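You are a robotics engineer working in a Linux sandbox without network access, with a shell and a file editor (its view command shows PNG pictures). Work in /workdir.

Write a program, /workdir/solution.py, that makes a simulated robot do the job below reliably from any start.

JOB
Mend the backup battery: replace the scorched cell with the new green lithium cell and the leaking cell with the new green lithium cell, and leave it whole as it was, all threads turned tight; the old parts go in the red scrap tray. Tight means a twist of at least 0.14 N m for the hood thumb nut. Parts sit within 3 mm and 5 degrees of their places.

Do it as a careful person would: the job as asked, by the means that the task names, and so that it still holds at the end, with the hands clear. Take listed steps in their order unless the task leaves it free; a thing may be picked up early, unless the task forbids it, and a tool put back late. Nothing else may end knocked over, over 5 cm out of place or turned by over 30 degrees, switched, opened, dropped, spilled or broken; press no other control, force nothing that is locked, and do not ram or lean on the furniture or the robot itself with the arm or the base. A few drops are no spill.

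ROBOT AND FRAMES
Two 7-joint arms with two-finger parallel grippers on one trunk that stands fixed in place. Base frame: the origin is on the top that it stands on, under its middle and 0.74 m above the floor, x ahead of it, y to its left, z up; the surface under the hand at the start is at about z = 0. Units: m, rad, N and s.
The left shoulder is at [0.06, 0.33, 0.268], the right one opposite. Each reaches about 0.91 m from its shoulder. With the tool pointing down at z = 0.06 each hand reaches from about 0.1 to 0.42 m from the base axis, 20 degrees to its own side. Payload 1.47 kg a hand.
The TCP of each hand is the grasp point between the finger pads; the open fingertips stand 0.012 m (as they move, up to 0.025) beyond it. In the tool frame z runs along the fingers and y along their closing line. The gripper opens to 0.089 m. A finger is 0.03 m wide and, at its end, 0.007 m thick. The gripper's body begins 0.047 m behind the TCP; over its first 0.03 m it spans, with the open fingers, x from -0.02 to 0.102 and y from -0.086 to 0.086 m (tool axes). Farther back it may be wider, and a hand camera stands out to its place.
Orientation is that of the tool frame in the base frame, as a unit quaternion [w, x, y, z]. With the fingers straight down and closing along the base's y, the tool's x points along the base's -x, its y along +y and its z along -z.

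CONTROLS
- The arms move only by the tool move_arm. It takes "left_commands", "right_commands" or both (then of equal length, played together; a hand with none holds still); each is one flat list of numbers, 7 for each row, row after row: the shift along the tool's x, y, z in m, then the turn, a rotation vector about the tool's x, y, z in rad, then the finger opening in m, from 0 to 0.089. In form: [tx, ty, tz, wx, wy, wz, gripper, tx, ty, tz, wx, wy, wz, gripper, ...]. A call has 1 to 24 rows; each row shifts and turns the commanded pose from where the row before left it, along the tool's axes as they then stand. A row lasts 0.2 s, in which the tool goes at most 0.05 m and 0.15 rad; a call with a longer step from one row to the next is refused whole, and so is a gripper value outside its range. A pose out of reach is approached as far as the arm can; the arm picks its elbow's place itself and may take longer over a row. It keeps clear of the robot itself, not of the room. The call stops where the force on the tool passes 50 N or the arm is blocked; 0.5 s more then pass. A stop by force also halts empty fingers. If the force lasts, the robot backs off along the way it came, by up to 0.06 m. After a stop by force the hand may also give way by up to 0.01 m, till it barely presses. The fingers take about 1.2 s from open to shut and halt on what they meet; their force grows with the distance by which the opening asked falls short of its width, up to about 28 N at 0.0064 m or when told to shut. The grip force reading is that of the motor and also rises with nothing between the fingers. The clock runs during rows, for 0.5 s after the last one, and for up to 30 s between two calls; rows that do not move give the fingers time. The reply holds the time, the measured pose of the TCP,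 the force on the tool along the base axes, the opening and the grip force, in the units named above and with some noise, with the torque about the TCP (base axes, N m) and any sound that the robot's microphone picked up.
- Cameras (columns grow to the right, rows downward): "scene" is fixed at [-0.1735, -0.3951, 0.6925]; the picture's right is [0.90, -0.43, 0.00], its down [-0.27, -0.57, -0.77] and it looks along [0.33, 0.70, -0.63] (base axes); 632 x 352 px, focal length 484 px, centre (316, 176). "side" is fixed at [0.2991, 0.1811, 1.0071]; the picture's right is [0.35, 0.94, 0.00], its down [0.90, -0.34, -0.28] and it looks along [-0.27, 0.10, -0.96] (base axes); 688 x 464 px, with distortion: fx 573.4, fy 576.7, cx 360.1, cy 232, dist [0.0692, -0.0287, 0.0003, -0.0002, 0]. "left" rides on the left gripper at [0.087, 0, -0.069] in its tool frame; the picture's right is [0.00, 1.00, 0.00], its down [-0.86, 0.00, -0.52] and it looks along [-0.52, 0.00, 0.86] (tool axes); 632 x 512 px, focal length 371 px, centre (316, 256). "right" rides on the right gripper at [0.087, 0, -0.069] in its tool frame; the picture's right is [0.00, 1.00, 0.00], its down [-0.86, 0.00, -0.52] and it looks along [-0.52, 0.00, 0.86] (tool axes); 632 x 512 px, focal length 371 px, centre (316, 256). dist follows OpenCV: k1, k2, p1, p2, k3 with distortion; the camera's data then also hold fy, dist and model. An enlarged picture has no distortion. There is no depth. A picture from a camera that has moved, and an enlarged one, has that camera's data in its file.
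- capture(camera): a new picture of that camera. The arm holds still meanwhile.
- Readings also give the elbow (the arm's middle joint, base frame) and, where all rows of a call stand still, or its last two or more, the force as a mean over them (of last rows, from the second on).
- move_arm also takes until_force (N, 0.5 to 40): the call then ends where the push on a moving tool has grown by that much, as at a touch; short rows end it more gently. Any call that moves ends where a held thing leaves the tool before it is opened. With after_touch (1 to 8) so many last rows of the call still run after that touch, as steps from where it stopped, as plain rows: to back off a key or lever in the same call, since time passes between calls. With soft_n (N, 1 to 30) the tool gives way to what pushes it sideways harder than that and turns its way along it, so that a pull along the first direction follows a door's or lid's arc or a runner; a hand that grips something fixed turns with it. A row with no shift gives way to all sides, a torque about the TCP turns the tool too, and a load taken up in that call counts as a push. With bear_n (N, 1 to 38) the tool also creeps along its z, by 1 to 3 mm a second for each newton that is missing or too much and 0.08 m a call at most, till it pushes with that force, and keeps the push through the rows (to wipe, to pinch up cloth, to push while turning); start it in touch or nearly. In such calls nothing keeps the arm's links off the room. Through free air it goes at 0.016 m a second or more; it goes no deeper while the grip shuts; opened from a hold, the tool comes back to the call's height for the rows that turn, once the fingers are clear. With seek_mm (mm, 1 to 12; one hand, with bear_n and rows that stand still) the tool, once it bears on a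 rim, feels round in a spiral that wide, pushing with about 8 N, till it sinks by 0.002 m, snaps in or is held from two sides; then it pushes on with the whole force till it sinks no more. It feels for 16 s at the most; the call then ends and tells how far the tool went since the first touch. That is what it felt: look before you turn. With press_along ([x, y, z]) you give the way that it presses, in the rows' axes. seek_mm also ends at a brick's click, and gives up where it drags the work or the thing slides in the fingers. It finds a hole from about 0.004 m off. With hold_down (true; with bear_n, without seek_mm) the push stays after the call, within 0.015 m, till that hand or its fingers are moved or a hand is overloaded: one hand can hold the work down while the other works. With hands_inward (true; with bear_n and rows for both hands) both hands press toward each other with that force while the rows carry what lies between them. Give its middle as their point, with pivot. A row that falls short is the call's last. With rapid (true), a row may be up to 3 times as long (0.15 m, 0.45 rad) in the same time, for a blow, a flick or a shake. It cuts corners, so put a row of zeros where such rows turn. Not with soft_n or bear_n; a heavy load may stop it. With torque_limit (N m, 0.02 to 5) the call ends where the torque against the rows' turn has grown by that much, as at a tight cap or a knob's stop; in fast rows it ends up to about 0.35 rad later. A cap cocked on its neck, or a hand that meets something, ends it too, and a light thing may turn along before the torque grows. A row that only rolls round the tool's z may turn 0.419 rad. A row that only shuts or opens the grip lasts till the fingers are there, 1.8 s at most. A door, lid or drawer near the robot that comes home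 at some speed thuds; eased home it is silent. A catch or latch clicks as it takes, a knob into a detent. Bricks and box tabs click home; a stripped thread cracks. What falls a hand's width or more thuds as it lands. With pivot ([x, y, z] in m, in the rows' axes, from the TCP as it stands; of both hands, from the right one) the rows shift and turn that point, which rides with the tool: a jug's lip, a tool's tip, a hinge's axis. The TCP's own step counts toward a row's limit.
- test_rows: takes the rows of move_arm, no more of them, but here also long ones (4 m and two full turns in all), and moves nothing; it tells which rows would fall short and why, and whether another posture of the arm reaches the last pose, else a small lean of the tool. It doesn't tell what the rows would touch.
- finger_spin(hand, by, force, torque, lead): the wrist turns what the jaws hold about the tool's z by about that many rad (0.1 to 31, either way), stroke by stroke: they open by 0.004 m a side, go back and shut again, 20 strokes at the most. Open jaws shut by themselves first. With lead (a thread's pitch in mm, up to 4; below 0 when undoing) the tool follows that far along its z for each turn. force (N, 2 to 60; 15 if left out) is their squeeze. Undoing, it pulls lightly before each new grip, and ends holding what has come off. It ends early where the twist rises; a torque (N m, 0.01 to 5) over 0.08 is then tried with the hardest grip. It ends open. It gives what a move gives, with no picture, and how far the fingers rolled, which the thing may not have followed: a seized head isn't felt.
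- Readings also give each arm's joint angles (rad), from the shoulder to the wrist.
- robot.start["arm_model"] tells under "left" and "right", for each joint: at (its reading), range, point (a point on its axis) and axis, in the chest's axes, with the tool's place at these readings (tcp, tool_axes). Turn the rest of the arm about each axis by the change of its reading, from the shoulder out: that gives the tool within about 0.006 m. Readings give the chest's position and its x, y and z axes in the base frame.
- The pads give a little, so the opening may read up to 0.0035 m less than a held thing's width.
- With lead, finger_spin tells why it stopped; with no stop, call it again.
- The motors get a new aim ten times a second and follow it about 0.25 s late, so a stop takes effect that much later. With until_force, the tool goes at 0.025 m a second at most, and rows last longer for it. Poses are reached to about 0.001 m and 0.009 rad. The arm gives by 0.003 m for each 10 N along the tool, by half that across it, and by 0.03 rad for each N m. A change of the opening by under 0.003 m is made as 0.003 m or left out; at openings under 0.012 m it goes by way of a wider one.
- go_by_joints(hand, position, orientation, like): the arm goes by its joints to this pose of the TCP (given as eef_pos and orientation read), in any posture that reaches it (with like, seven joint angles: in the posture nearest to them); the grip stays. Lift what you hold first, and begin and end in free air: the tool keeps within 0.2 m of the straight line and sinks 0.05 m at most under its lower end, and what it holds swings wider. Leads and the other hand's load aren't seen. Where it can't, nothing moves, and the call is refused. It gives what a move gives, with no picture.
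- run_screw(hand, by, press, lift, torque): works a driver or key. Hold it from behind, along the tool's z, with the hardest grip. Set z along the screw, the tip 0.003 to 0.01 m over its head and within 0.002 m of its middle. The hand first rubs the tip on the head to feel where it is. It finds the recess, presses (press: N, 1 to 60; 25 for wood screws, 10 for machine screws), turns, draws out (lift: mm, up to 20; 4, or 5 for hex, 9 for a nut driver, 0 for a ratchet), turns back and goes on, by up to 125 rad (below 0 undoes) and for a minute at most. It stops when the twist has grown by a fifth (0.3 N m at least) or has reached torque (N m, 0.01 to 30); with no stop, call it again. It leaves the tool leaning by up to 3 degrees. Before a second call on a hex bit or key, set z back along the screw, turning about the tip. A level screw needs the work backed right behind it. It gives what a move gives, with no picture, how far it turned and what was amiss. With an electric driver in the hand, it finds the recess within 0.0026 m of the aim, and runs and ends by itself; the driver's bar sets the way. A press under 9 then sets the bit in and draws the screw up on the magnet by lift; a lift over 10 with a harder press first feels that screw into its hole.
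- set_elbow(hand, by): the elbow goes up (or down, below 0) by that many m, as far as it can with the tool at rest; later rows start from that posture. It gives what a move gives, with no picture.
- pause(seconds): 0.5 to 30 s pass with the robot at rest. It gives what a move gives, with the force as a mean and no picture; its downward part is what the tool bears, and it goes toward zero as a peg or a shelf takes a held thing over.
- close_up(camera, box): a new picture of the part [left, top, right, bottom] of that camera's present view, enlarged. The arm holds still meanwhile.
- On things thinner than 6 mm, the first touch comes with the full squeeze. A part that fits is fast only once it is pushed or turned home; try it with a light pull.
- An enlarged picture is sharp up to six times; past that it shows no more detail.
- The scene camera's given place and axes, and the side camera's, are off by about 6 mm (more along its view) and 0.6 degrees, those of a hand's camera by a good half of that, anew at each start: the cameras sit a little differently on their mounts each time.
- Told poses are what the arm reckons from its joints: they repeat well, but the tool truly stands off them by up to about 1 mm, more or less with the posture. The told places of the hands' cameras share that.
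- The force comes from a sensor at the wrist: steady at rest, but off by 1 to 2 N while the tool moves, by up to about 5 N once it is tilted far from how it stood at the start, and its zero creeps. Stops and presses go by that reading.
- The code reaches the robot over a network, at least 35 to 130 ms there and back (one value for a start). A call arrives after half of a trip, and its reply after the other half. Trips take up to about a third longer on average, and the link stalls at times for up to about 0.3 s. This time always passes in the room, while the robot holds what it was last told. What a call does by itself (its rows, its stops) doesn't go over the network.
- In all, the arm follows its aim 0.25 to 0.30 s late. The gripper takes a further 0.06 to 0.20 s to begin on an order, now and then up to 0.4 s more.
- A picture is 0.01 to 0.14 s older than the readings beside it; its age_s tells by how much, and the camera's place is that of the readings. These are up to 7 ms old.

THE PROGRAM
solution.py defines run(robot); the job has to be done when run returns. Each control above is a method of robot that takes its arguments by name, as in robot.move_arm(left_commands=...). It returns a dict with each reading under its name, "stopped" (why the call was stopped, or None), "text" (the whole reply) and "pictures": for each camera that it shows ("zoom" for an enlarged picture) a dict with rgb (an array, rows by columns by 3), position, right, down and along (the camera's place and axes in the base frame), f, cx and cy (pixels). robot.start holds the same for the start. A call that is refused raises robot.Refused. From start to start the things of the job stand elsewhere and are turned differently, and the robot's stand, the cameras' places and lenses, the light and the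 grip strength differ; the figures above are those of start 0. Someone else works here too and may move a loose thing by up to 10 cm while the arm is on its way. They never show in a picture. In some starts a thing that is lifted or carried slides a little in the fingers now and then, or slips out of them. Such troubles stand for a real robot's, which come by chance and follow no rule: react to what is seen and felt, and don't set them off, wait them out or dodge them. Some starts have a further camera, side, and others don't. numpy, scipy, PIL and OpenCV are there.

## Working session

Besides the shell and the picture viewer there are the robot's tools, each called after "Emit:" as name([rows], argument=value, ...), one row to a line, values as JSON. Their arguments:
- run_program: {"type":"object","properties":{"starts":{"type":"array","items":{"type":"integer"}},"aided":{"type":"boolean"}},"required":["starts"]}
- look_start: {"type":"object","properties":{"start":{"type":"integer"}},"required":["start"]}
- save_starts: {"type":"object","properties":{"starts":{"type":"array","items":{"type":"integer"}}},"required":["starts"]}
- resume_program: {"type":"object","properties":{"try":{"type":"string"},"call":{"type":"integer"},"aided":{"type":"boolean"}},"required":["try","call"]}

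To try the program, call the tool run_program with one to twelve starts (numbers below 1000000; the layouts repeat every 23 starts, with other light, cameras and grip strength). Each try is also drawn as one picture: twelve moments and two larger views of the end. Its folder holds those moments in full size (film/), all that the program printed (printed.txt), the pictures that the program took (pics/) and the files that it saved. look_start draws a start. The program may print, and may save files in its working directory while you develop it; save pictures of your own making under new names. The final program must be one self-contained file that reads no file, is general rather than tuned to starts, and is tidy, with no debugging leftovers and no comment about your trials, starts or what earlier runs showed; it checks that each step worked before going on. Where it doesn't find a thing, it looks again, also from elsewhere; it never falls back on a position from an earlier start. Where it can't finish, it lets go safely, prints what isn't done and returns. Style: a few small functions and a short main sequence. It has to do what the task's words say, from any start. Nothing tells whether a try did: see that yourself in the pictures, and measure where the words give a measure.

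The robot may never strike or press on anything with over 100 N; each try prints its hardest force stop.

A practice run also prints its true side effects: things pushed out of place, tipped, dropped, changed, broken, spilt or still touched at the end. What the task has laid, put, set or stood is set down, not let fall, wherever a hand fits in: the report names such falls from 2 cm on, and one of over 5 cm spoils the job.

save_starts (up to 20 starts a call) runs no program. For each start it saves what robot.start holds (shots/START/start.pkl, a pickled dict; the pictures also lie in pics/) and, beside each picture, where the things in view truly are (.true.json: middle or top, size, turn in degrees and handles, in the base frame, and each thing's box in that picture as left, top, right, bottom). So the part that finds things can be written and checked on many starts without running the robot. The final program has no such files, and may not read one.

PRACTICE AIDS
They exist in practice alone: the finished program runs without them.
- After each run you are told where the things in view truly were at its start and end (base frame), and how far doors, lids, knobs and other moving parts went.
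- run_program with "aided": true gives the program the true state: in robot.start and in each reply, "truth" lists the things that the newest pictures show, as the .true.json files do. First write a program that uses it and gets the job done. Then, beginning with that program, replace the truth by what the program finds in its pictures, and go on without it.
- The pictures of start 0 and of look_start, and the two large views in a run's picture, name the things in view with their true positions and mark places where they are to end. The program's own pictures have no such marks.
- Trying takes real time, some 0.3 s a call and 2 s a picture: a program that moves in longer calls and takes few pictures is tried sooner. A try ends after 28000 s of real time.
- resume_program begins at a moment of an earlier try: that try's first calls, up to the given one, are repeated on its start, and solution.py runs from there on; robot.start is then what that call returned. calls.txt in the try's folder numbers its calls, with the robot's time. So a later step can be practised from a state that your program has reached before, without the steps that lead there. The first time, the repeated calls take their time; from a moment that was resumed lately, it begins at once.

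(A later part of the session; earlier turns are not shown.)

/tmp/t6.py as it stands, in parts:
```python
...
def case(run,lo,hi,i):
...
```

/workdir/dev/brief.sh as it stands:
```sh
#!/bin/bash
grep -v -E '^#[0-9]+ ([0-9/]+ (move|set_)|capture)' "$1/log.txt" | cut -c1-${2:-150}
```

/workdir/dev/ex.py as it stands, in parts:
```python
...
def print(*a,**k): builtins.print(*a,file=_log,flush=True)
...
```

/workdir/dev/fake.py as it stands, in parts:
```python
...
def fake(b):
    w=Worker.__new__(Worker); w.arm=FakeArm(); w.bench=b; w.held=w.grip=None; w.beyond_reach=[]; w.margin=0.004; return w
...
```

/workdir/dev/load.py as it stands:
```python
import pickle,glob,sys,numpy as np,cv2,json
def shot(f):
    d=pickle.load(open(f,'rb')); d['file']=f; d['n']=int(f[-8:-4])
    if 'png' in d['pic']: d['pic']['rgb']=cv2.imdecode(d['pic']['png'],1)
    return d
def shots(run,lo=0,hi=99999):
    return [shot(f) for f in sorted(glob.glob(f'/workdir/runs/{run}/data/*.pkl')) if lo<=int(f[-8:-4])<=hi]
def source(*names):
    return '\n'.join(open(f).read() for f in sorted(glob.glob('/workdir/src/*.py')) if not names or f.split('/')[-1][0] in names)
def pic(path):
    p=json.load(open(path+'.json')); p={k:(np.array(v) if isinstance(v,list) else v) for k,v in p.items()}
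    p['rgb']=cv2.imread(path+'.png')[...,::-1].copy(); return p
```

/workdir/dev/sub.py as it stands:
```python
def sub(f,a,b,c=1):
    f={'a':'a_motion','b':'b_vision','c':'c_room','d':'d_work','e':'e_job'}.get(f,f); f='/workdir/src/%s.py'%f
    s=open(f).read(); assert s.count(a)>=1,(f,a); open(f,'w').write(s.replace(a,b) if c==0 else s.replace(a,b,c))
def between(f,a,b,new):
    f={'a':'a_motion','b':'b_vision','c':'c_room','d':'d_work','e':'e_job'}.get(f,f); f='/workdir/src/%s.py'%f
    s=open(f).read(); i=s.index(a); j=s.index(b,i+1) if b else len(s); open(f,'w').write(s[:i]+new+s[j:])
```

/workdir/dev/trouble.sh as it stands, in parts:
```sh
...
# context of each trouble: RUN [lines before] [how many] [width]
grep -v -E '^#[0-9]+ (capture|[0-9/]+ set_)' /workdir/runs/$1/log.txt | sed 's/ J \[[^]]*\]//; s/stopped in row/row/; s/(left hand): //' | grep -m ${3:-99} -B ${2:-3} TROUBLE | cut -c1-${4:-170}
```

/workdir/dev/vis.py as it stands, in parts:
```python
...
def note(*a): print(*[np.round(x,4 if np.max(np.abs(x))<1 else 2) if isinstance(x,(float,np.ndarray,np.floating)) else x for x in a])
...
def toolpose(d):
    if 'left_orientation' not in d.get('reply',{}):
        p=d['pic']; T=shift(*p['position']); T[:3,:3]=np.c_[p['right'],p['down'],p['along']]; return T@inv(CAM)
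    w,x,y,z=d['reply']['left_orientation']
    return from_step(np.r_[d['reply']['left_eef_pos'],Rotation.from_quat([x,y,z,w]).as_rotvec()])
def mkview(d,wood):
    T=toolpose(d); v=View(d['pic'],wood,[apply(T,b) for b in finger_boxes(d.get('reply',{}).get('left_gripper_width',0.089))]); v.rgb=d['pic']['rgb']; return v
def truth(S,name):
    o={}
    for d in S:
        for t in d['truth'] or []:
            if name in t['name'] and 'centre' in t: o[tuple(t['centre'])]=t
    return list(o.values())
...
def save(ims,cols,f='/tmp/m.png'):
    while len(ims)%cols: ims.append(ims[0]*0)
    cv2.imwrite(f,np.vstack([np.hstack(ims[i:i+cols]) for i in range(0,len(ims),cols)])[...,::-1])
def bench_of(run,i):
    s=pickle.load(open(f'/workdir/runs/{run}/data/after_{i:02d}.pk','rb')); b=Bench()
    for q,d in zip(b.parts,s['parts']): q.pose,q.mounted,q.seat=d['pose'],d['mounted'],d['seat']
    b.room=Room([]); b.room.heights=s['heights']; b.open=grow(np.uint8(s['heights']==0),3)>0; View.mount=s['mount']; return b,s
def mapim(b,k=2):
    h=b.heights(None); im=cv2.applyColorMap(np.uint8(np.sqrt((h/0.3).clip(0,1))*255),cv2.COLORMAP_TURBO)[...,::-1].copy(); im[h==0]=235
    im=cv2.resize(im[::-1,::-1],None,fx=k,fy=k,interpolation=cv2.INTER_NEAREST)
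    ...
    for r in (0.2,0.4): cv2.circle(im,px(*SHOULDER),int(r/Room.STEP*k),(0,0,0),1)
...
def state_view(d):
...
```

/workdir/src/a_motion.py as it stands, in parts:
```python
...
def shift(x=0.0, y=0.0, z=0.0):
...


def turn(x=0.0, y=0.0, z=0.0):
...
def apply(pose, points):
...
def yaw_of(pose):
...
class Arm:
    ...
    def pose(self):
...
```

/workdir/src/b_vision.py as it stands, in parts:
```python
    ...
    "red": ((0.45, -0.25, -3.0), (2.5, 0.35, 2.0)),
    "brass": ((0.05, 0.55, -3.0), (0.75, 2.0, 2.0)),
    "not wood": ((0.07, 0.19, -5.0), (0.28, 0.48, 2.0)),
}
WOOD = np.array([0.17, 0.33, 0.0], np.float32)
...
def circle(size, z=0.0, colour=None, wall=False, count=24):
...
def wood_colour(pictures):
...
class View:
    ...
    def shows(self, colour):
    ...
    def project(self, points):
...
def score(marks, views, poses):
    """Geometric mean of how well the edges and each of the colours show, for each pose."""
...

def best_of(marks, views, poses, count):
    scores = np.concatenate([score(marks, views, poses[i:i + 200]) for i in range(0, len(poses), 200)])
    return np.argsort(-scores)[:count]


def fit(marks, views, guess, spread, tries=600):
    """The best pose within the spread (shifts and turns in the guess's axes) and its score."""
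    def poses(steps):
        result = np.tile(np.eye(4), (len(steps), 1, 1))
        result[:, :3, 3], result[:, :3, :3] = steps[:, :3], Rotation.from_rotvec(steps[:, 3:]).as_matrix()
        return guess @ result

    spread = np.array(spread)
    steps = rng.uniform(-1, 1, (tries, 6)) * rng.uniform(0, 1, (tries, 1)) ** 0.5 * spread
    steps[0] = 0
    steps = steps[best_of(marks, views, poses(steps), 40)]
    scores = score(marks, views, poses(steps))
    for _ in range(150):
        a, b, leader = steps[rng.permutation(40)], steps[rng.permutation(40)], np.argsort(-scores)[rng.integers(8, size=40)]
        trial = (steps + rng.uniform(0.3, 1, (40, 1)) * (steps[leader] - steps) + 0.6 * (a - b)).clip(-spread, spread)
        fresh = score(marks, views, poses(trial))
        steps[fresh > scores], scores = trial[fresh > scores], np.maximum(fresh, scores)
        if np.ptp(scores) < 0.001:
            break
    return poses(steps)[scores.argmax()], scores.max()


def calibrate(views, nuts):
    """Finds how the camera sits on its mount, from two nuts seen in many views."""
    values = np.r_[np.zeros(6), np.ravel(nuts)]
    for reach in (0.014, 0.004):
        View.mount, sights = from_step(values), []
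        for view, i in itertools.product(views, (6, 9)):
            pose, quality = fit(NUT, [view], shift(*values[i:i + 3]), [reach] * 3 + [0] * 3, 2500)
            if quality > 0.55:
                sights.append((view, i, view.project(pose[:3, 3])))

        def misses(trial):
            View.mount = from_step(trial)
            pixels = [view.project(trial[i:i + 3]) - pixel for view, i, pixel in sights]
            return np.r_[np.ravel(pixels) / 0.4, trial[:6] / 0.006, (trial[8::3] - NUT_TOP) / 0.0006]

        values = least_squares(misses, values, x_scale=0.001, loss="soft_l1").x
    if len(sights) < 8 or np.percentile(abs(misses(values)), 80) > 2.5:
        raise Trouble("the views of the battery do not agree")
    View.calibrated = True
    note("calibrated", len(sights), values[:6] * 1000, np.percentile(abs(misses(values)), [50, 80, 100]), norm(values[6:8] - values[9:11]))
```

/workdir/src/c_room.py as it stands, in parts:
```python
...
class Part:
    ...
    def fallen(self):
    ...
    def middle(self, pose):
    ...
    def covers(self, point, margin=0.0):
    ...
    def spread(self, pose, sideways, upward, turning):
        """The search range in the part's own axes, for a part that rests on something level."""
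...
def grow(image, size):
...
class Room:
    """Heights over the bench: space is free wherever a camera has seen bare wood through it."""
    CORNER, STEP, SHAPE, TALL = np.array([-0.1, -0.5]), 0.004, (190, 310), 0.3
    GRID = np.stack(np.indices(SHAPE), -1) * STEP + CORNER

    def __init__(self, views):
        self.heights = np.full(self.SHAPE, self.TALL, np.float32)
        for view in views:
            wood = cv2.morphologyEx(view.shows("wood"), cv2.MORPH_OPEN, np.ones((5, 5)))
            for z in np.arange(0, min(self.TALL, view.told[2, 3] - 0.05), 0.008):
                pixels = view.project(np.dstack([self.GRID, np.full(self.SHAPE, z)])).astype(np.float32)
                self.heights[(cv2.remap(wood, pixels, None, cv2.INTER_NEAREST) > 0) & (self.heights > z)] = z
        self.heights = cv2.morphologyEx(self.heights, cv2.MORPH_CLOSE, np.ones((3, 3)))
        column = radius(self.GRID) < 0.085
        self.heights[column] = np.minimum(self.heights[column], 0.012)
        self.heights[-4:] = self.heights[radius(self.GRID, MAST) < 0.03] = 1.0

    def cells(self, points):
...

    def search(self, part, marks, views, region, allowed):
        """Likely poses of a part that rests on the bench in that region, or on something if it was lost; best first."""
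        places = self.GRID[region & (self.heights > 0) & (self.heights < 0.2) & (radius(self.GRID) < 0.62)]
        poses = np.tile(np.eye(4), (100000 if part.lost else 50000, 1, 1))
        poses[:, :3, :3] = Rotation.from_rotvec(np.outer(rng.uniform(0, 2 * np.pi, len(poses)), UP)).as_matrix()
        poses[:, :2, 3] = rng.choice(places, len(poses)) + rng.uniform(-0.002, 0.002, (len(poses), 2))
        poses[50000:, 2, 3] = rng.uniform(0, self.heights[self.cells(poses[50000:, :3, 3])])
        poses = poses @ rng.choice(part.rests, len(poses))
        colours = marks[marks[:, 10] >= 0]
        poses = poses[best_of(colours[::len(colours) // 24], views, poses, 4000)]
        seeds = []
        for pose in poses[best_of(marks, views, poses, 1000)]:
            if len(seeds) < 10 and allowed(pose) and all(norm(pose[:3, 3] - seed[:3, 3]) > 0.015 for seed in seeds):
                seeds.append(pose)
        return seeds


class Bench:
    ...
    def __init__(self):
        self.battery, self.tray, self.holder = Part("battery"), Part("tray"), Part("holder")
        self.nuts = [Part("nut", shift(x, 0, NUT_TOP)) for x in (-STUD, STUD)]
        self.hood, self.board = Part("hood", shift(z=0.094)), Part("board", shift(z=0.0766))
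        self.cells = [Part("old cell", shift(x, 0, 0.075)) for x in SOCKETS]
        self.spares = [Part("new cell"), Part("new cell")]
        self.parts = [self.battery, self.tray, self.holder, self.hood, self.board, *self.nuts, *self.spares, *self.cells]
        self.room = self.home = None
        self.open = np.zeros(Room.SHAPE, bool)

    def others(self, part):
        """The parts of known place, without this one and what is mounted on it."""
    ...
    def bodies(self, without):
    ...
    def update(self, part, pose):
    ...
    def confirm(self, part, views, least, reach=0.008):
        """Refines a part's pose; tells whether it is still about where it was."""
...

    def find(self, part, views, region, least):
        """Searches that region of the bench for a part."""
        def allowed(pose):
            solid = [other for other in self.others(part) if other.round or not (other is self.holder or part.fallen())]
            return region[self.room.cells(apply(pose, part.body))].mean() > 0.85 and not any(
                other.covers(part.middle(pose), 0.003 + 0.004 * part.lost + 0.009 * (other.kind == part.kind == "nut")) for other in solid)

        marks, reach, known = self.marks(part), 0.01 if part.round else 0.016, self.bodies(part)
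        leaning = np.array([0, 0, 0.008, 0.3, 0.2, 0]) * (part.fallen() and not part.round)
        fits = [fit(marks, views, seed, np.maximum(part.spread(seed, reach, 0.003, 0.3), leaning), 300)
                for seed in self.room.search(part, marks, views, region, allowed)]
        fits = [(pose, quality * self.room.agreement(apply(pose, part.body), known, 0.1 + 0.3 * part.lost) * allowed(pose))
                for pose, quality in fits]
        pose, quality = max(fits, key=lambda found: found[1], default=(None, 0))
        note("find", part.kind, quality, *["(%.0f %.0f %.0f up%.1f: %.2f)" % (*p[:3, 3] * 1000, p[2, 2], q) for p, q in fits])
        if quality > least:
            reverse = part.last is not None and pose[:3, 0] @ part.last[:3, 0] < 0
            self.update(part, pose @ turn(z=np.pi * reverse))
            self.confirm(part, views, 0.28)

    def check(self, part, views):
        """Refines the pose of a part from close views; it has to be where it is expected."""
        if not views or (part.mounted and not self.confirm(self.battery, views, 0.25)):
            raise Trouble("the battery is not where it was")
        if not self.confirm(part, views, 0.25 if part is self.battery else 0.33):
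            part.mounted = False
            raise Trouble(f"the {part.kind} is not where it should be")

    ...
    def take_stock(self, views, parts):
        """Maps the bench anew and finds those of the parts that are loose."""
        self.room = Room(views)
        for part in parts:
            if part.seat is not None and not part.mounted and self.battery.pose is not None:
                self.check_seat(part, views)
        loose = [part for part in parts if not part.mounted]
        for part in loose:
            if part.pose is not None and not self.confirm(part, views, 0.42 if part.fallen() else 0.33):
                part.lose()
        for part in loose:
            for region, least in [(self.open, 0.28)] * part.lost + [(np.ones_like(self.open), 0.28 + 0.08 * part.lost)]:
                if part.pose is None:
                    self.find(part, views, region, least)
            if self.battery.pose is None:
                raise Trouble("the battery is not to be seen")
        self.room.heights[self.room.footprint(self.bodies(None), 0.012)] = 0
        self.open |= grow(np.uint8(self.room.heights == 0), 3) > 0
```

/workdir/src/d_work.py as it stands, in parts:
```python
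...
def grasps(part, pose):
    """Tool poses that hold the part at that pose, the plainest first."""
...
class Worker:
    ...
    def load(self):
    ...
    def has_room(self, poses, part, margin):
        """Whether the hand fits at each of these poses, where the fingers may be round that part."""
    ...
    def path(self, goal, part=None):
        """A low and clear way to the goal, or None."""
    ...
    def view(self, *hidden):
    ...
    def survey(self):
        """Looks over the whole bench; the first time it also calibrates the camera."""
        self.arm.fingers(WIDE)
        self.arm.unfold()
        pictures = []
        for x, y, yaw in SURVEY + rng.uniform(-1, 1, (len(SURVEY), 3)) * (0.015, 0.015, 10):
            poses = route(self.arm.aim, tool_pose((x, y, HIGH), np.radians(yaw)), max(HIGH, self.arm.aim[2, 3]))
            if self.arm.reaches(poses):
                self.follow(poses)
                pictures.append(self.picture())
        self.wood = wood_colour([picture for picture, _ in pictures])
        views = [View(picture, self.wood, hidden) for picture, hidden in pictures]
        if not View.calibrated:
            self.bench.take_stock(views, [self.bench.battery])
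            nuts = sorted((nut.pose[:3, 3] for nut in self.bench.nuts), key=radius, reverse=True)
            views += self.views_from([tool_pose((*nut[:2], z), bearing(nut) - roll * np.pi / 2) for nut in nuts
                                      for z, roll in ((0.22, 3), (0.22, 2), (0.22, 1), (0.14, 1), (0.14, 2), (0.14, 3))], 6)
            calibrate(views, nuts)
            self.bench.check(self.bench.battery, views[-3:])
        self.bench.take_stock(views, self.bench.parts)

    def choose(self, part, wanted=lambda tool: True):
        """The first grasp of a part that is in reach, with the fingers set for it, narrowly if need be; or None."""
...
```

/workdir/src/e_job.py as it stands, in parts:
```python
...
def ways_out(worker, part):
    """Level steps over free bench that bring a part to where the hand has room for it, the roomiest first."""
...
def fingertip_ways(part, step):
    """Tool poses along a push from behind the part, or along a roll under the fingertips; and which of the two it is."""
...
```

View /tmp/m.png

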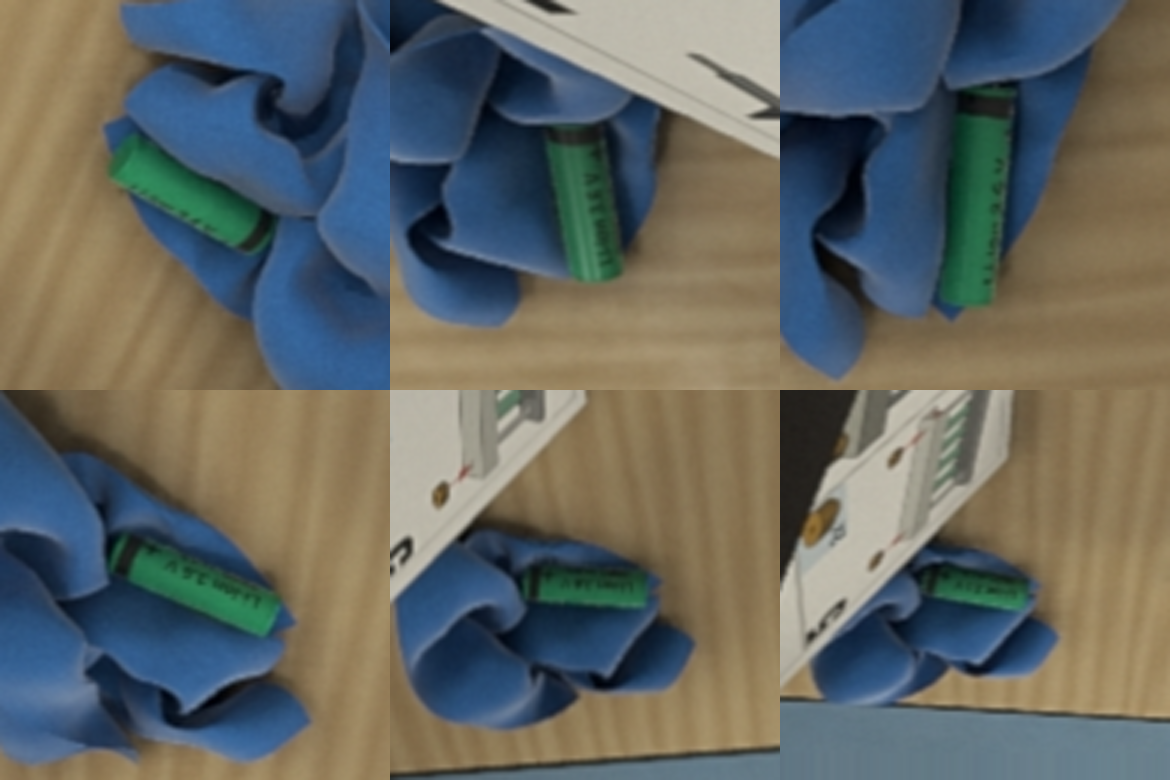

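```bash
cd /workdir && dev/brief.sh runs/038_start49 160 | head -12; sed -n '/INJECT/,$p' runs/038_start49/log.txt | sed 's/stopped in row/row/' | cut -c1-200 | head -34; grep -n "between\|grip " runs/038_start110/log.txt | tail -3
```

```text
cwd /workdir/runs/038_start49
cwd /workdir/runs/038_start49
===== survey 0 @1
find battery 0.385 (316 260 3 up1.0: 0.38) (316 260 3 up1.0: 0.38) (327 260 3 up1.0: 0.25) (312 261 3 up1.0: 0.30) (321 262 -0 up1.0: 0.35) (398 313 0 up1.0: 0.
confirm battery 0.418 [0.68 1.11 2.00] [0.3167 0.2609 0.0050] 85.253
calibrated 21 [2.11 -5.15 7.41 -3.55 2.53 -1.74] [0.47 0.87 2.13] 0.148
confirm battery 0.387 [1.63 -4.36 -2.00] [0.3183 0.2565 0.0030] 84.160
TROUBLE the battery is not where it should be 
===== survey 1 @54
confirm battery 0.464 [1.56 -2.13 -2.00] [0.3183 0.2588 0.0030] 85.733
find tray 0.761 (248 14 26 up1.0: 0.76) (248 14 26 up1.0: 0.76) (250 11 27 up1.0: 0.69) (252 16 29 up1.0: 0.64) (261 12 26 up1.0: 0.44) (247 14 26 up1.0: 0.76) 
confirm tray 0.786 [0.0000 0.0000 0.0000] [0.2476 0.0137 0.0265] 128.491
INJECT hood flip 0
#458 666/797 move l 24  p [0.3077, 0.2674, 0.3584] F [0.1, 0.3, -1.0] Tz 0.0 w 0.0521 J [0.1, -0.8, 0.1, 2.3, 0.1, 1.6, 0.6] 
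#459 668/798 move l 10  p [0.3003, 0.27, 0.3583] F [0.1, 0.5, -0.9] Tz 0.0 w 0.0521 J [-0.2, -0.8, 0.3, 2.3, 0.2, 1.6, 1.5] 
#460 669/798 move l 1  p [0.3005, 0.2702, 0.3584] F [0.2, 0.5, -0.7] Tz 0.0 w 0.0521 J [-0.2, -0.8, 0.3, 2.3, 0.2, 1.6, 1.5] 
#461 capture
   grip hood 0.695 0.695 [1.23 -0.25 0.39]
#462 695/811 move r 15 {'until_force': 10} p [0.2997, 0.1821, 0.343] F [0.5, 0.4, 0.4] Tz 0.08 w 0.0888 J [0.4, -0.1, 0.5, 2.4, 2.3, 1.0, -2.5] 
#463 697/812 move r 1  p [0.3001, 0.1821, 0.343] F [0.5, 0.1, 0.3] Tz 0.08 w 0.0521 J [0.4, -0.1, 0.5, 2.4, 2.3, 0.9, -2.5] 
#464 698/813 move l 1  p [0.2998, 0.2704, 0.3583] F [0.3, 0.3, -0.4] Tz 0.0 w 0.068 J [-0.2, -0.8, 0.3, 2.3, 0.2, 1.6, 1.5] 
#465 700/814 move l 4 {'until_force': 12} p [0.2995, 0.2707, 0.3982] F [0.3, 0.4, -0.4] Tz 0.0 w 0.068 J [-0.3, -0.8, 0.3, 2.2, 0.2, 1.7, 1.5] 
#466 703/815 move r 23  p [0.3002, 0.182, 0.3425] F [0.6, 0.7, -0.1] Tz 0.09 w 0.0521 J [-0.7, -1.2, 1.3, 2.5, 2.7, 1.6, -3.1]  right hand out of reach, approached as far as the arm can: row 10 (row 1
#467 708/817 move l 10 {'until_force': 5} p [0.2878, 0.27, 0.3571] F [0.2, 0.0, -0.7] Tz -0.02 w 0.068 J [1.4, -1.8, 0.0, 3.0, -1.0, 1.6, 2.7] STOP row 10 (left hand): the force on the tool changed by
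#468 709/818 move r 1  p [0.3026, 0.1816, 0.3409] F [0.2, 0.5, 0.4] Tz 0.04 w 0.0888 J [-0.7, -1.2, 1.3, 2.5, 2.7, 1.6, -3.1]  heard: thud
#469 714/820 move r 24  p [0.3063, -0.0458, 0.3406] F [0.5, 0.4, 0.4] Tz 0.09 w 0.0888 J [-0.6, -0.4, 0.6, 2.5, 1.4, 1.9, -1.1] 
TROUBLE the arm stopped: row 10 (left hand): the force on the tool changed by as much as was asked 
===== take off hood 1 @469
#470 716/820 move l 1  p [0.2879, 0.2698, 0.3568] F [0.2, 0.1, -0.8] Tz -0.03 w 0.084 J [1.4, -1.8, 0.0, 3.0, -1.0, 1.6, 2.7] 
#471 718/821 move l 4 {'until_force': 12} p [0.2882, 0.2697, 0.3967] F [0.2, 0.2, -0.8] Tz -0.05 w 0.084 J [1.4, -1.7, 0.0, 2.9, -1.0, 1.6, 2.7] 
#472 719/821 move l 1  p [0.2882, 0.2697, 0.3967] F [0.2, 0.1, -0.8] Tz -0.04 w 0.0888 J [1.4, -1.7, 0.0, 2.9, -1.0, 1.6, 2.7] 
#473 720/822 move l 1  p [0.2882, 0.2697, 0.3967] F [0.1, 0.1, -0.8] Tz -0.04 w 0.0888 J [1.4, -1.7, 0.0, 2.9, -1.0, 1.6, 2.7] 
#474 722/822 move l 8  p [0.2882, 0.2701, 0.3968] F [0.1, 0.0, -0.5] Tz -0.01 w 0.0888 J [1.6, -1.7, 0.0, 2.9, -1.1, 1.8, 1.7] 
#476 728/824 move l 24  p [0.1584, 0.574, 0.3985] F [-0.2, 0.3, -0.4] Tz -0.01 w 0.0888 J [0.9, -1.4, -0.4, 2.2, -1.0, 2.5, 2.5] 
#477 730/825 move l 7  p [0.2525, 0.5344, 0.3402] F [-0.1, 0.3, -0.3] Tz 0.0 w 0.0888 J [1.1, -1.5, -0.6, 2.2, -0.9, 2.3, 2.3] 
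#478 732/825 set_ l 0 {'by': 0.3} p [0.2523, 0.5344, 0.34] F [-0.3, 0.0, -0.5] Tz 0.0 w 0.0888 J [-0.6, -0.7, -0.2, 2.3, -0.1, 1.5, 1.1] 
#479 capture
#481 734/827 move l 8  p [0.3109, 0.2721, 0.3401] F [0.1, 0.4, -0.6] Tz -0.01 w 0.0888 J [-0.3, -0.8, 0.3, 2.3, 0.2, 1.6, 1.4] 
#482 capture
#484 737/828 move l 7  p [0.2856, 0.0586, 0.3402] F [0.0, 0.4, -0.1] Tz 0.0 w 0.0888 J [-0.1, -0.6, 0.7, 2.1, 0.4, 1.5, 1.5] 
#485 738/829 set_ l 0 {'by': 0.3} p [0.2853, 0.0591, 0.3398] F [0.0, 0.3, -0.5] Tz 0.01 w 0.0888 J [0.4, -0.5, 0.3, 2.1, 0.2, 1.4, 1.8] 
#486 capture
#488 741/830 move l 12  p [0.3186, -0.0343, 0.3372] F [1.3, 0.6, -2.6] Tz -0.02 w 0.0888 J [0.5, -0.1, 0.4, 1.9, 0.1, 1.4, 1.4] STOP row 9 (left hand): the force on the tool passed its limit a stops s
TROUBLE the arm stopped: row 9 (left hand): the force on the tool passed its limit at 69 N (the readings are from after the stop) (hand on the other arm) 
===== take off hood 2 @488
#489 742/831 move l 1  p [0.3183, -0.0337, 0.3399] F [0.4, 1.0, -0.6] Tz 0.03 w 0.0888 J [0.5, -0.1, 0.4, 1.9, 0.1, 1.4, 1.4]  stops so far: 1, the hardest at 69 N
79:   grip new cell 0.676 0.677 [-0.80 -0.51 2.20]
106:   between 0.702
110:   grip new cell 0.604 0.606 [0.93 -0.82 -0.27]
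```

```bash
cd /workdir && sed -n '/INJECT/,$p' runs/038_start36/log.txt | grep -v -E '^#[0-9]+ ([0-9/]+ (move|set_)|capture)' | grep -v 'confirm \(battery\|tray\|holder\|new\|nut\)' | cut -c1-160 | head -30; cat /tmp/t6.py
```

```text
INJECT hood beside (0.066, 0.11, 0)
TROUBLE the hood has left the fingers 
===== take off hood 1 @330
in seat? hood 0.221 [-3.09 -3.87 -6.00]
in seat? nut 0.123 [-0.60 0.06 -6.00]
in seat? nut 0.098 [6.20 -0.32 -6.00]
find hood 0.614 (218 140 23 up1.0: 0.61) (218 140 0 up-1.0: 0.52) (218 140 0 up-1.0: 0.52) (223 130 27 up-1.0: 0.39) (217 129 17 up-1.0: 0.37) (218 140 -0 up-1.
   tumbled? 0.680 [0.01 0.00 1.00] 0.037
   tumbled? 0.680 [0.01 0.00 1.00] 0.037
   tumbled? 0.575 [-0.01 -0.00 -1.00] -0.004
   tumbled? 0.575 [-0.01 -0.00 -1.00] -0.188
confirm hood 0.680 [0.0038 0.0144 0.0277] [0.2183 0.1405 0.0233] 127.672
TROUBLE the hood is out of reach 
===== take off hood 2 @371
in seat? hood 0.221 [3.57 -0.43 -6.00]
in seat? nut 0.120 [-7.80 0.35 1.61]
in seat? nut 0.112 [5.20 -1.26 -5.99]
   tumbled? 0.700 [0.01 0.00 1.00] 0.187
   tumbled? 0.700 [0.01 0.00 1.00] 0.136
   tumbled? 0.589 [-0.01 -0.00 -1.00] 0.199
   tumbled? 0.590 [-0.01 -0.01 -1.00] 0.019
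confirm hood 0.700 [0.1148 -0.0277 0.1397] [0.2184 0.1404 0.0235] 127.643
TROUBLE the hood is out of reach 
===== take off hood 3 @410
in seat? hood 0.218 [-2.04 -3.82 -0.97]
in seat? nut 0.113 [-0.52 -2.14 -6.00]
in seat? nut 0.112 [3.26 4.26 -6.00]
   tumbled? 0.706 [0.01 0.00 1.00] 0.119
   tumbled? 0.706 [-0.00 -0.01 1.00] 0.020
   tumbled? 0.598 [-0.01 -0.00 -1.00] 0.109
import sys,os; sys.path.insert(0,'/workdir/dev')
from fake import *
import vis; vis.note=lambda *a:0
def case(run,lo,hi,i):
    f='/tmp/case_%s_%d.pk'%(run,lo)
    S=[d for d in shots(run,lo,hi) if toolpose(d)[2,3]>0.3][:10]; v,b=state_view(S[-1]); b.open=bench_of(run,0)[0].open
    if os.path.exists(f):
        h,ps=pickle.load(open(f,'rb')); b.room=Room([]); b.room.heights=h
        for p,q in zip(b.parts,ps): p.pose=q
    else:
        vs=[state_view(x)[0] for x in S]
        for p in b.parts:
            if p.pose is None: p.lost=True
        b.take_stock(vs,b.parts); pickle.dump((b.room.heights,[p.pose for p in b.parts]),open(f,'wb'))
    return b,b.parts[i]
CASES=[('037_start26',246,300,5),('037_start26',246,300,6),('037_start35',171,212,5),('037_start35',171,212,6),('037_start36',330,380,3),('037_start109',143,200,7),('037_start109',143,200,8)]
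if __name__=='__main__':
  for c in CASES:
    b,p=case(*c); w=fake(b)
    if p.mounted: continue
    t=time.time(); tool=w.choose(p); print(c,p.kind,p.pose[:3,3].round(3),p.pose[:3,2].round(1),'->',None if tool is None else (desc(tool),round(tool[2,1],2),p.middle(inv(tool)@p.pose).round(3)),round(w.arm.opening,3),round(time.time()-t,1),w.arm.tests)
    if tool is None:
        w.descend=lambda t,p:(print('   descend',desc(t)),setattr(w.arm,'aim',t)); w.arm.send=lambda *a,**k:0; w.arm.move=lambda p,*a,**k:print('   move',(p[0]-w.arm.aim)[:3,3].round(3),list(k)); w.rise=lambda h:0; w.survey=lambda:0
        t=time.time()
        try: nudge(w,p)
        except Trouble as e: print('   ',e)
        print('   ',time.time()-t)
```

```bash
cd /workdir/dev && cat fake.py && cat > /tmp/t8.py <<'E'
import sys; sys.path.insert(0,'/tmp')
from t6 import *
b,p=case('038_start36',330,371,3); w=fake(b)
print(p.pose[:3,3],yaw_of(p.pose))
print(w.choose(p))
st=ways_out(w,p); print(np.round(st,3))
w.arm.opening=0
for step in st:
    n=[0,0,0]
    for way,rolls in fingertip_ways(p,step):
        n[0]+=1; ok=w.has_room(way,p,0.002).all(); n[1]+=ok
        if ok and w.path(way[0],p): n[2]+=1
    print(step.round(3),n)
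save([mapim(b,3)],1)
E
python3 /tmp/t8.py 2>&1 | tail -12
```

```text
from ik import *
class FakeArm:
    def __init__(s): s.q=np.array([-0.56,-0.8,0,2.3,0,1.6,-0.56]); s.aim=fk(s.q)[0]; s.opening=0.034; s.tests=0
    def fingers(s,o): s.opening=o
    def unfold(s): print('     unfold'); s.q=np.array([-0.56,-0.8,0,2.3,0,1.6,-0.56]); s.aim=fk(s.q)[0]
    def read(s,n): return s.opening
    def reaches(s,poses): s.tests+=1; return track(s.q,poses)[1]
    def go(s,poses): s.q,ok=track(s.q,poses); s.aim=poses[-1]; return ok
def fake(b):
    w=Worker.__new__(Worker); w.arm=FakeArm(); w.bench=b; w.held=w.grip=None; w.beyond_reach=[]; w.margin=0.004; return w
def desc(T): return 'p(%.3f %.3f %.3f) r%.2f tilt %.0f w%.2f'%(*T[:3,3],radius(T[:3,3]),np.degrees(np.arcsin(-T[2,0])),radius(wrist(T)))
def raise_cell(w,c):
    for k in range(3):
        if c.pose[2,2]>0.9 and w.choose(c,lambda t:t[2,2]<-0.999) is not None: return True
        tool=w.choose(c)
        if tool is None: print('     no grasp'); return False
        w.arm.go(w.path(tool,c)); print('     grasp',desc(tool),w.arm.q.round(1)); w.held=c; w.grip=inv(tool)@c.pose; w.arm.go([shift(z=0.012)@tool])
        w.check_grip=lambda:0; w.approach=lambda g:0
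        def put(goal):
            t=goal@inv(w.grip); w.arm.go(w.path(t)); print('     put  ',desc(t),'up' if goal[2,2]>0.9 else 'lying',w.arm.q.round(1)); c.pose=goal; w.held=None; w.arm.go([shift(z=0.04)@t])
        w.put=put; t0=time.process_time()
        try: w.park()
        except Trouble as e: print('    ',e); w.held=None; return False
        finally: print('      %.1fs'%(time.process_time()-t0),w.arm.tests)
import time
[0.21831456 0.14044769 0.02332899] -0.9135035894112712
None
[]
```

View /tmp/m.png

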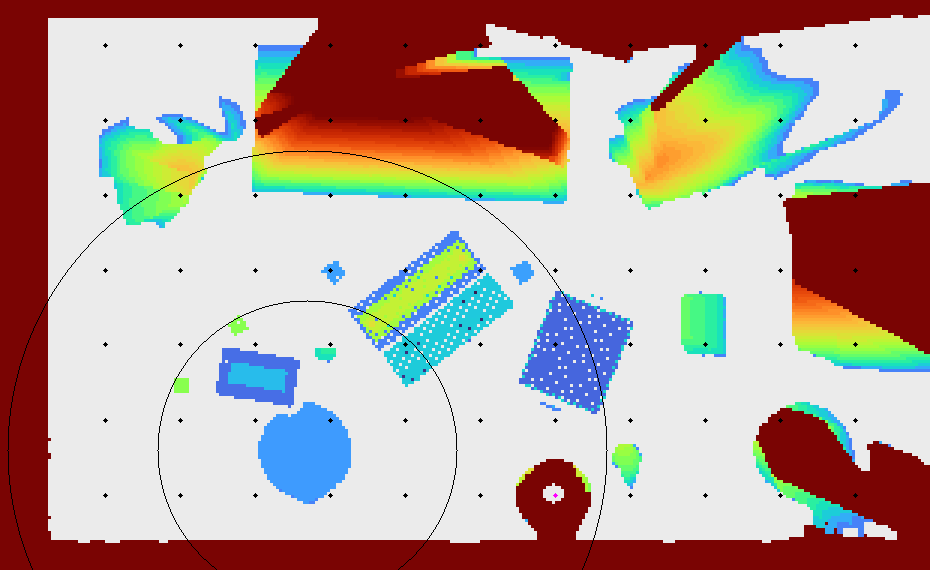

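```bash
cd /workdir/dev && cat > /tmp/t8.py <<'E'
import sys; sys.path.insert(0,'/tmp')
from t6 import *
b,part=case('038_start36',330,371,3); worker=fake(b)
body, heights, tools = apply(part.pose, part.body), worker.bench.heights(part, 0.004), np.array(grasps(part, part.pose)[::5])
steps = np.vstack([circle(length, count=16 if part.round else 4)[:, :3] for length in (0.025, 0.05, 0.08)])
steps = apply(turn(z=yaw_of(part.pose)), steps)
swept = body + np.linspace(0 * steps, steps, 6)[:, :, None]
blocked = (heights[worker.bench.room.cells(swept)] > body[:, 2].min() + 0.004).sum(2)
worker.arm.opening = part.width + SPARE
for s,bl in zip(steps,blocked.T): print(s.round(3),bl,worker.has_room(shift(*s) @ tools, part, 0.004).mean())
E
python3 /tmp/t8.py 2>&1 | tail -12
```

```text
[ 0.015 -0.02   0.   ] [ 0  7  0  0  0 58] 0.05
[0.02  0.015 0.   ] [  0 278 449 586 714 863] 0.0
[-0.015  0.02   0.   ] [0 0 0 0 0 0] 0.0
[-0.02  -0.015  0.   ] [0 0 0 0 0 0] 0.0
[ 0.031 -0.04   0.   ] [  0   0   0  83 138 163] 0.1
[0.04  0.031 0.   ] [   0  449  714  994 1276 1539] 0.0
[-0.031  0.04   0.   ] [0 0 0 0 0 5] 0.0
[-0.04  -0.031  0.   ] [0 0 0 0 0 7] 0.25
[ 0.049 -0.063  0.   ] [  0   0  97 165 130 129] 0.15
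[0.063 0.049 0.   ] [   0  606 1046 1491 1970 1634] 0.0
[-0.049  0.063  0.   ] [0 0 0 0 0 0] 0.0
[-0.063 -0.049  0.   ] [  0   0   0   7  95 241] 0.25
```

```bash
cd /workdir/dev && cat > /tmp/t9.py <<'E'
import sys; sys.path.insert(0,'/workdir/dev')
from load import *
last=None
for f in sorted(glob.glob('/workdir/runs/038_start110/data/*.pkl')):
    d=pickle.load(open(f,'rb'))
    for t in d['truth'] or []:
        if 'relay' in t['name'] and t['centre']!=last: last=t['centre']; print(f[-8:],d['tag'],last)
E
python3 /tmp/t9.py; sed 's/ J \[[^]]*\]//' ../runs/038_start110/log.txt | grep -E 'move l' | awk '{print}' | grep -E 'p \[0\.[12][0-9]*, -0\.[12][0-9]*, 0\.0' | cut -c1-130 | head -12; ls ../runs | tr '\n' ' '
```

```text
0007.pkl survey [0.228, -0.198, 0.013]
0397.pkl stand up spares [0.228, -0.16, 0.013]
#161 275/523 move l 11  p [0.2183, -0.1802, 0.0783] F [-0.2, 0.5, -0.1] Tz -0.01 w 0.0732 
#164 279/526 move l 11  p [0.2194, -0.18, 0.078] F [0.1, 0.2, 0.2] Tz 0.0 w 0.0732 
#167 284/528 move l 20  p [0.2185, -0.1802, 0.0778] F [-0.3, 0.2, 0.0] Tz 0.0 w 0.0732 
#170 288/532 move l 1  p [0.2192, -0.1803, 0.0783] F [0.2, 0.2, 0.2] Tz 0.0 w 0.0888 
#217 378/632 move l 10  p [0.2199, -0.1806, 0.0764] F [0.2, 0.5, 0.5] Tz -0.01 w 0.0729 
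#221 383/635 move l 11  p [0.2202, -0.18, 0.0783] F [-0.1, 0.2, 0.4] Tz -0.01 w 0.0729 
#224 388/638 move l 20  p [0.2199, -0.1799, 0.0773] F [-0.2, 0.5, 0.3] Tz 0.0 w 0.0729 
#227 392/642 move l 1  p [0.2196, -0.1802, 0.0772] F [-0.2, 0.5, 0.1] Tz -0.01 w 0.0888 
#274 481/735 move l 9  p [0.2197, -0.1809, 0.078] F [0.3, 0.5, 0.3] Tz -0.01 w 0.0723 
#278 486/738 move l 11  p [0.2197, -0.1807, 0.0781] F [0.0, 0.4, 0.4] Tz 0.0 w 0.0723 
#281 491/741 move l 20  p [0.2199, -0.1806, 0.0782] F [0.1, 0.5, 0.5] Tz 0.0 w 0.0723 
#284 495/749 move l 1  p [0.2203, -0.1804, 0.0777] F [0.1, 0.5, 0.5] Tz -0.01 w 0.0885 
003_start0 004_start0 005_start10 006_start10 007_start10 008_start10 009_start10 010_start10 011_start10 012_start10 013_start10 014_start10 015_start10 016_start10 017_start21 017_start9 018_start23 018_start32 019_start15 019_start22 020_start10 021_start10 022_start10 023_start10 024_start0 024_start22 024_start3 024_start5 025_start22 026_start1 026_start2 026_start4 026_start6 026_start7 026_start8 027_start11 027_start12 027_start13 027_start3 027_start7 027_start9 028_start14 028_start15 028_start16 028_start17 028_start18 028_start9 029_start16 029_start17 029_start18 029_start5 029_start6 029_start8 030_start16 030_start17 030_start19 030_start20 030_start5 030_start7 031_start44 031_start47 031_start49 031_start53 032_start47 032_start53 032_start70 032_start76 032_start93 032_start99 033_start26 033_start35 033_start36 033_start47 034_start26 034_start35 034_start36 034_start47 034_start76 035_start100 035_start101 035_start102 035_start103 035_start104 035_start105 035_start106 035_start108 035_start109 035_start110 035_start111 036_start100 036_start101 036_start102 036_start104 036_start105 036_start108 036_start109 037_start108 037_start109 037_start122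 037_start26 037_start35 037_start36 037_start47 037_start53 038_start109 038_start110 038_start26 038_start35 038_start36 038_start49 
```

```bash
cd /workdir && cp -r src /tmp/src_038 && cat dev/sub.py && PYTHONPATH=dev python3 - <<'E'
from sub import *
sub('b','''    "brass": ((0.05, 0.55, -3.0), (0.75, 2.0, 2.0)),
''','''    "brass": ((0.05, 0.55, -3.0), (0.75, 2.0, 2.0)),
    "blue": ((-2.0, -2.0, -3.0), (-0.09, 0.0, 2.0)),
''')
between('b','def best_of(','def fit(','''def novelty(marks, views, earlier, poses):
    """The score, less what the same marks scored in earlier views, if there are any."""
    return score(marks, views, poses) - (score(marks, earlier, poses) if earlier else 0)


def best_of(marks, views, poses, count, earlier=()):
    scores = np.concatenate([novelty(marks, views, earlier, poses[i:i + 200]) for i in range(0, len(poses), 200)])
    return np.argsort(-scores)[:count]


''')
sub('b','''    """Finds how the camera sits on its mount, from two nuts seen in many views."""''','''    """Finds how the camera sits on its mount, from two nuts seen in many views; returns the pose of the battery under them."""''')
sub('b','''norm(values[6:8] - values[9:11]))
''','''norm(values[6:8] - values[9:11]))
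    first, second = values[6:8], values[9:11]
    return shift(*(first + second) / 2) @ turn(z=np.arctan2(*(second - first)[::-1]))
''')
sub('d','''            calibrate(views, nuts)
''','''            self.bench.update(self.bench.battery, calibrate(views, nuts))
''')
sub('c','''    """Heights over the bench: space is free wherever a camera has seen bare wood through it."""''','''    """Heights over the bench: space is free wherever a camera has seen bare wood, or the low blue of a mat or cloth, through it."""''')
sub('c','''        for view in views:
            wood = cv2.morphologyEx(view.shows("wood"), cv2.MORPH_OPEN, np.ones((5, 5)))
            for z in np.arange(0, min(self.TALL, view.told[2, 3] - 0.05), 0.008):
                pixels = view.project(np.dstack([self.GRID, np.full(self.SHAPE, z)])).astype(np.float32)
                self.heights[(cv2.remap(wood, pixels, None, cv2.INTER_NEAREST) > 0) & (self.heights > z)] = z
''','''        for view, (colour, floor) in itertools.product(views, (("wood", 0), ("blue", 0.048))):
            ground = cv2.morphologyEx(view.shows(colour), cv2.MORPH_OPEN, np.ones((5, 5)))
            for z in np.arange(floor, min(self.TALL, view.told[2, 3] - 0.05), 0.008):
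                pixels = view.project(np.dstack([self.GRID, np.full(self.SHAPE, z)])).astype(np.float32)
                self.heights[(cv2.remap(ground, pixels, None, cv2.INTER_NEAREST) > 0) & (self.heights > z)] = z
''')
sub('c','''    def search(self, part, marks, views, region, allowed):
        """Likely poses of a part that rests on the bench in that region, or on something if it was lost; best first."""
        places = self.GRID[region & (self.heights > 0)''','''    def search(self, part, marks, views, earlier, allowed):
        """Likely poses of a part that rests on the bench, or on something if it was lost; best first."""
        places = self.GRID[(self.heights > 0)''')
sub('c','''views, poses, 4000)]''','''views, poses, 4000, earlier)]''')
sub('c','''best_of(marks, views, poses, 1000)]''','''best_of(marks, views, poses, 1000, earlier)]''')
sub('c','''        self.room = self.home = None
        self.open = np.zeros(Room.SHAPE, bool)
''','''        self.room = self.home = self.first_views = None
''')
between('c','    def find(self','    def check(self','''    def find(self, part, views, earlier, least):
        """Searches the bench for a part; with earlier views, only among what has changed since."""
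        def allowed(pose):
            solid = [other for other in self.others(part) if other.round or not (other is self.holder or part.fallen())]
            return not any(other.covers(part.middle(pose), 0.003 + 0.004 * part.lost + 0.009 * (other.kind == part.kind == "nut"))
                           for other in solid)

        def merit(pose):
            agreement = self.room.agreement(apply(pose, part.body), known, 1 if earlier else 0.1 + 0.3 * part.lost)
            return novelty(marks, views, earlier, pose[None])[0] * agreement * allowed(pose)

        marks, reach, known = self.marks(part), 0.01 if part.round else 0.016, self.bodies(part)
        leaning = np.array([0, 0, 0.008, 0.3, 0.2, 0]) * (part.fallen() and not part.round)
        poses = [fit(marks, views, seed, np.maximum(part.spread(seed, reach, 0.003, 0.3), leaning), 300)[0]
                 for seed in self.room.search(part, marks, views, earlier, allowed)]
        pose = max(poses, key=merit, default=None)
        note("find", part.kind, *["(%.0f %.0f %.0f up%.1f: %.2f)" % (*part.middle(p) * 1000, p[2, 2], merit(p)) for p in sorted(poses, key=merit)[::-1]])
        if poses and merit(pose) > least:
            reverse = part.last is not None and pose[:3, 0] @ part.last[:3, 0] < 0
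            self.update(part, pose @ turn(z=np.pi * reverse))
            self.confirm(part, views, 0.28)

''')
sub('c','''            for region, least in [(self.open, 0.28)] * part.lost + [(np.ones_like(self.open), 0.28 + 0.08 * part.lost)]:
                if part.pose is None:
                    self.find(part, views, region, least)
''','''            for earlier, least in [(self.first_views, 0.17)] * part.lost + [((), 0.28 + 0.05 * part.lost)]:
                if part.pose is None:
                    self.find(part, views, earlier, least)
''')
sub('c','''        self.open |= grow(np.uint8(self.room.heights == 0), 3) > 0
''','''        self.first_views = self.first_views or views[:10]
''')
E
sed -i "s/b.open=grow(np.uint8(s\['heights'\]==0),3)>0; //" dev/vis.py
cat > /tmp/t1.py <<'E'
import sys; sys.path.insert(0,'/workdir/dev')
from fake import *
import vis
n0=vis.note
vis.note=lambda *a: n0(*[str(x)[:34] for x in a[:7]]) if a[0]=='find' else None
def first(run):
    S=shots(run,0,50); S=[d for d in S if toolpose(d)[2,3]>0.3][:10]; wood=wood_colour([d['pic'] for d in S]); return [mkview(d,wood) for d in S]
for run,lo,hi,name in (('038_start110',113,168,'green'),('034_start36',469,505,'hood'),('030_start5',215,480,'nut'),('030_start17',894,935,'board'),('035_start111',1161,1200,'nut'),('034_start36',183,230,'nut'),('037_start26',246,300,'nut'),('037_start35',171,212,'nut'),('038_start36',330,371,'hood')):
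    S=shots(run,lo,hi); tag=S[0]['tag']; S=[d for d in S if toolpose(d)[2,3]>0.3][:10]; fv=first(run); vs=[state_view(x)[0] for x in S]; v,b=state_view(S[-1]); b.first_views=fv
    if name=='hood': b.hood.pose=None
    for p in b.parts:
        if p.pose is None: p.lost=True; print(run,'missing',p.kind)
    t=time.time(); b.take_stock(vs,[p for p in b.parts if p.pose is None]); print('  ',round(time.time()-t,1),[ t['centre'] for t in truth(S,name)])
E
cd dev && python3 /tmp/t1.py 2>&1 | cut -c1-220
```

```text
def sub(f,a,b,c=1):
    f={'a':'a_motion','b':'b_vision','c':'c_room','d':'d_work','e':'e_job'}.get(f,f); f='/workdir/src/%s.py'%f
    s=open(f).read(); assert s.count(a)>=1,(f,a); open(f,'w').write(s.replace(a,b) if c==0 else s.replace(a,b,c))
def between(f,a,b,new):
    f={'a':'a_motion','b':'b_vision','c':'c_room','d':'d_work','e':'e_job'}.get(f,f); f='/workdir/src/%s.py'%f
    s=open(f).read(); i=s.index(a); j=s.index(b,i+1) if b else len(s); open(f,'w').write(s[:i]+new+s[j:])
038_start110 missing new cell
find new cell (402 501 12 up0.0: 0.40) (394 503 12 up0.0: 0.35) (403 503 10 up0.0: 0.33) (398 503 9 up0.0: 0.27) (390 503 12 up0.0: 0.26)
   38.7 [[0.129, 0.204, 0.043], [0.403, 0.501, 0.011], [0.236, 0.473, 0.033], [0.105, 0.149, 0.043]]
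034_start36 missing hood
find hood (233 152 16 up-1.0: 0.27) (230 156 16 up-1.0: 0.22) (224 165 17 up1.0: 0.20) (235 140 30 up-1.0: 0.19) (241 140 16 up-1.0: 0.19)
   46.7 [[0.233, 0.152, 0.016], [0.296, 0.292, 0.007], [0.201, 0.593, 0.007]]
030_start5 missing nut
find nut (190 4 9 up1.0: 0.46) (187 5 9 up-1.0: 0.41) (186 2 8 up0.0: 0.39) (185 6 9 up0.0: 0.37) (184 5 9 up0.0: 0.32)
   17.9 [[0.14, 0.141, 0.1], [0.187, 0.004, 0.012]]
030_start17 missing board
find board (284 550 8 up-1.0: 0.56) (284 550 8 up-1.0: 0.56) (283 549 22 up1.0: 0.47) (309 565 8 up-1.0: 0.41) (284 550 17 up1.0: 0.40)
   44.3 [[0.286, 0.55, 0.008]]
035_start111 missing nut
find nut (209 392 14 up0.0: 0.39) (209 391 15 up1.0: 0.35) (203 394 14 up0.0: 0.35) (208 391 10 up1.0: 0.32) (208 392 10 up-1.0: 0.32)
   45.6 [[0.207, 0.393, 0.016], [0.205, 0.119, 0.1]]
034_start36 missing nut
find nut (367 -1 7 up-1.0: 0.56) (367 -1 7 up-1.0: 0.56) (367 -1 6 up1.0: 0.53) (370 1 8 up0.0: 0.37) (367 0 8 up0.0: 0.35)
   43.6 [[0.228, 0.24, 0.1], [0.367, -0.002, 0.007]]
037_start26 missing nut
find nut (277 337 7 up1.0: 0.42) (277 337 8 up-1.0: 0.37) (277 337 8 up-1.0: 0.37) (278 338 12 up0.0: 0.29) (277 337 14 up1.0: 0.28)
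   14.6 [[0.277, 0.336, 0.007], [0.313, 0.185, 0.1]]
037_start35 missing nut
find nut (381 -110 10 up0.0: 0.34) (385 -108 17 up0.0: 0.27) (382 -108 17 up0.0: 0.26) (384 -110 9 up-1.0: 0.25) (381 -108 24 up0.0: 0.24)
   9.5 [[0.297, 0.248, 0.1], [0.38, -0.11, 0.01]]
038_start36 missing hood
find hood (218 140 12 up1.0: 0.44) (218 140 12 up-1.0: 0.33) (218 140 12 up-1.0: 0.33) (222 129 38 up-1.0: 0.26) (211 150 12 up1.0: 0.26)
   8.0 [[0.219, 0.14, 0.012], [0.296, 0.292, 0.007], [0.296, 0.04, 0.007]]
```

```bash
cd /workdir/dev && cat > /tmp/t10.py <<'E'
import sys; sys.path.insert(0,'/workdir/dev')
from vis import *
COLOURS['blue']=((-2.5,-2,-3),(-0.09,0.09,2))
ims=[]
for run in ('038_start110','035_start101','035_start104','030_start17'):
    S=shots(run,0,50); S=[d for d in S if toolpose(d)[2,3]>0.3][:10]; wood=wood_colour([d['pic'] for d in S])
    for d in (S[3],S[5],S[7]):
        v=mkview(d,wood); m=cv2.morphologyEx(v.shows('blue'),cv2.MORPH_OPEN,np.ones((5,5)))
        im=v.rgb.copy(); cs,_=cv2.findContours(m,cv2.RETR_LIST,cv2.CHAIN_APPROX_NONE); im[m>0]=im[m>0]*0.6+np.array([100,0,100]); ims.append(cv2.resize(im,None,fx=0.65,fy=0.65,interpolation=cv2.INTER_AREA))
save(ims,3)
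E
python3 /tmp/t10.py
```

```text
(no output)
```

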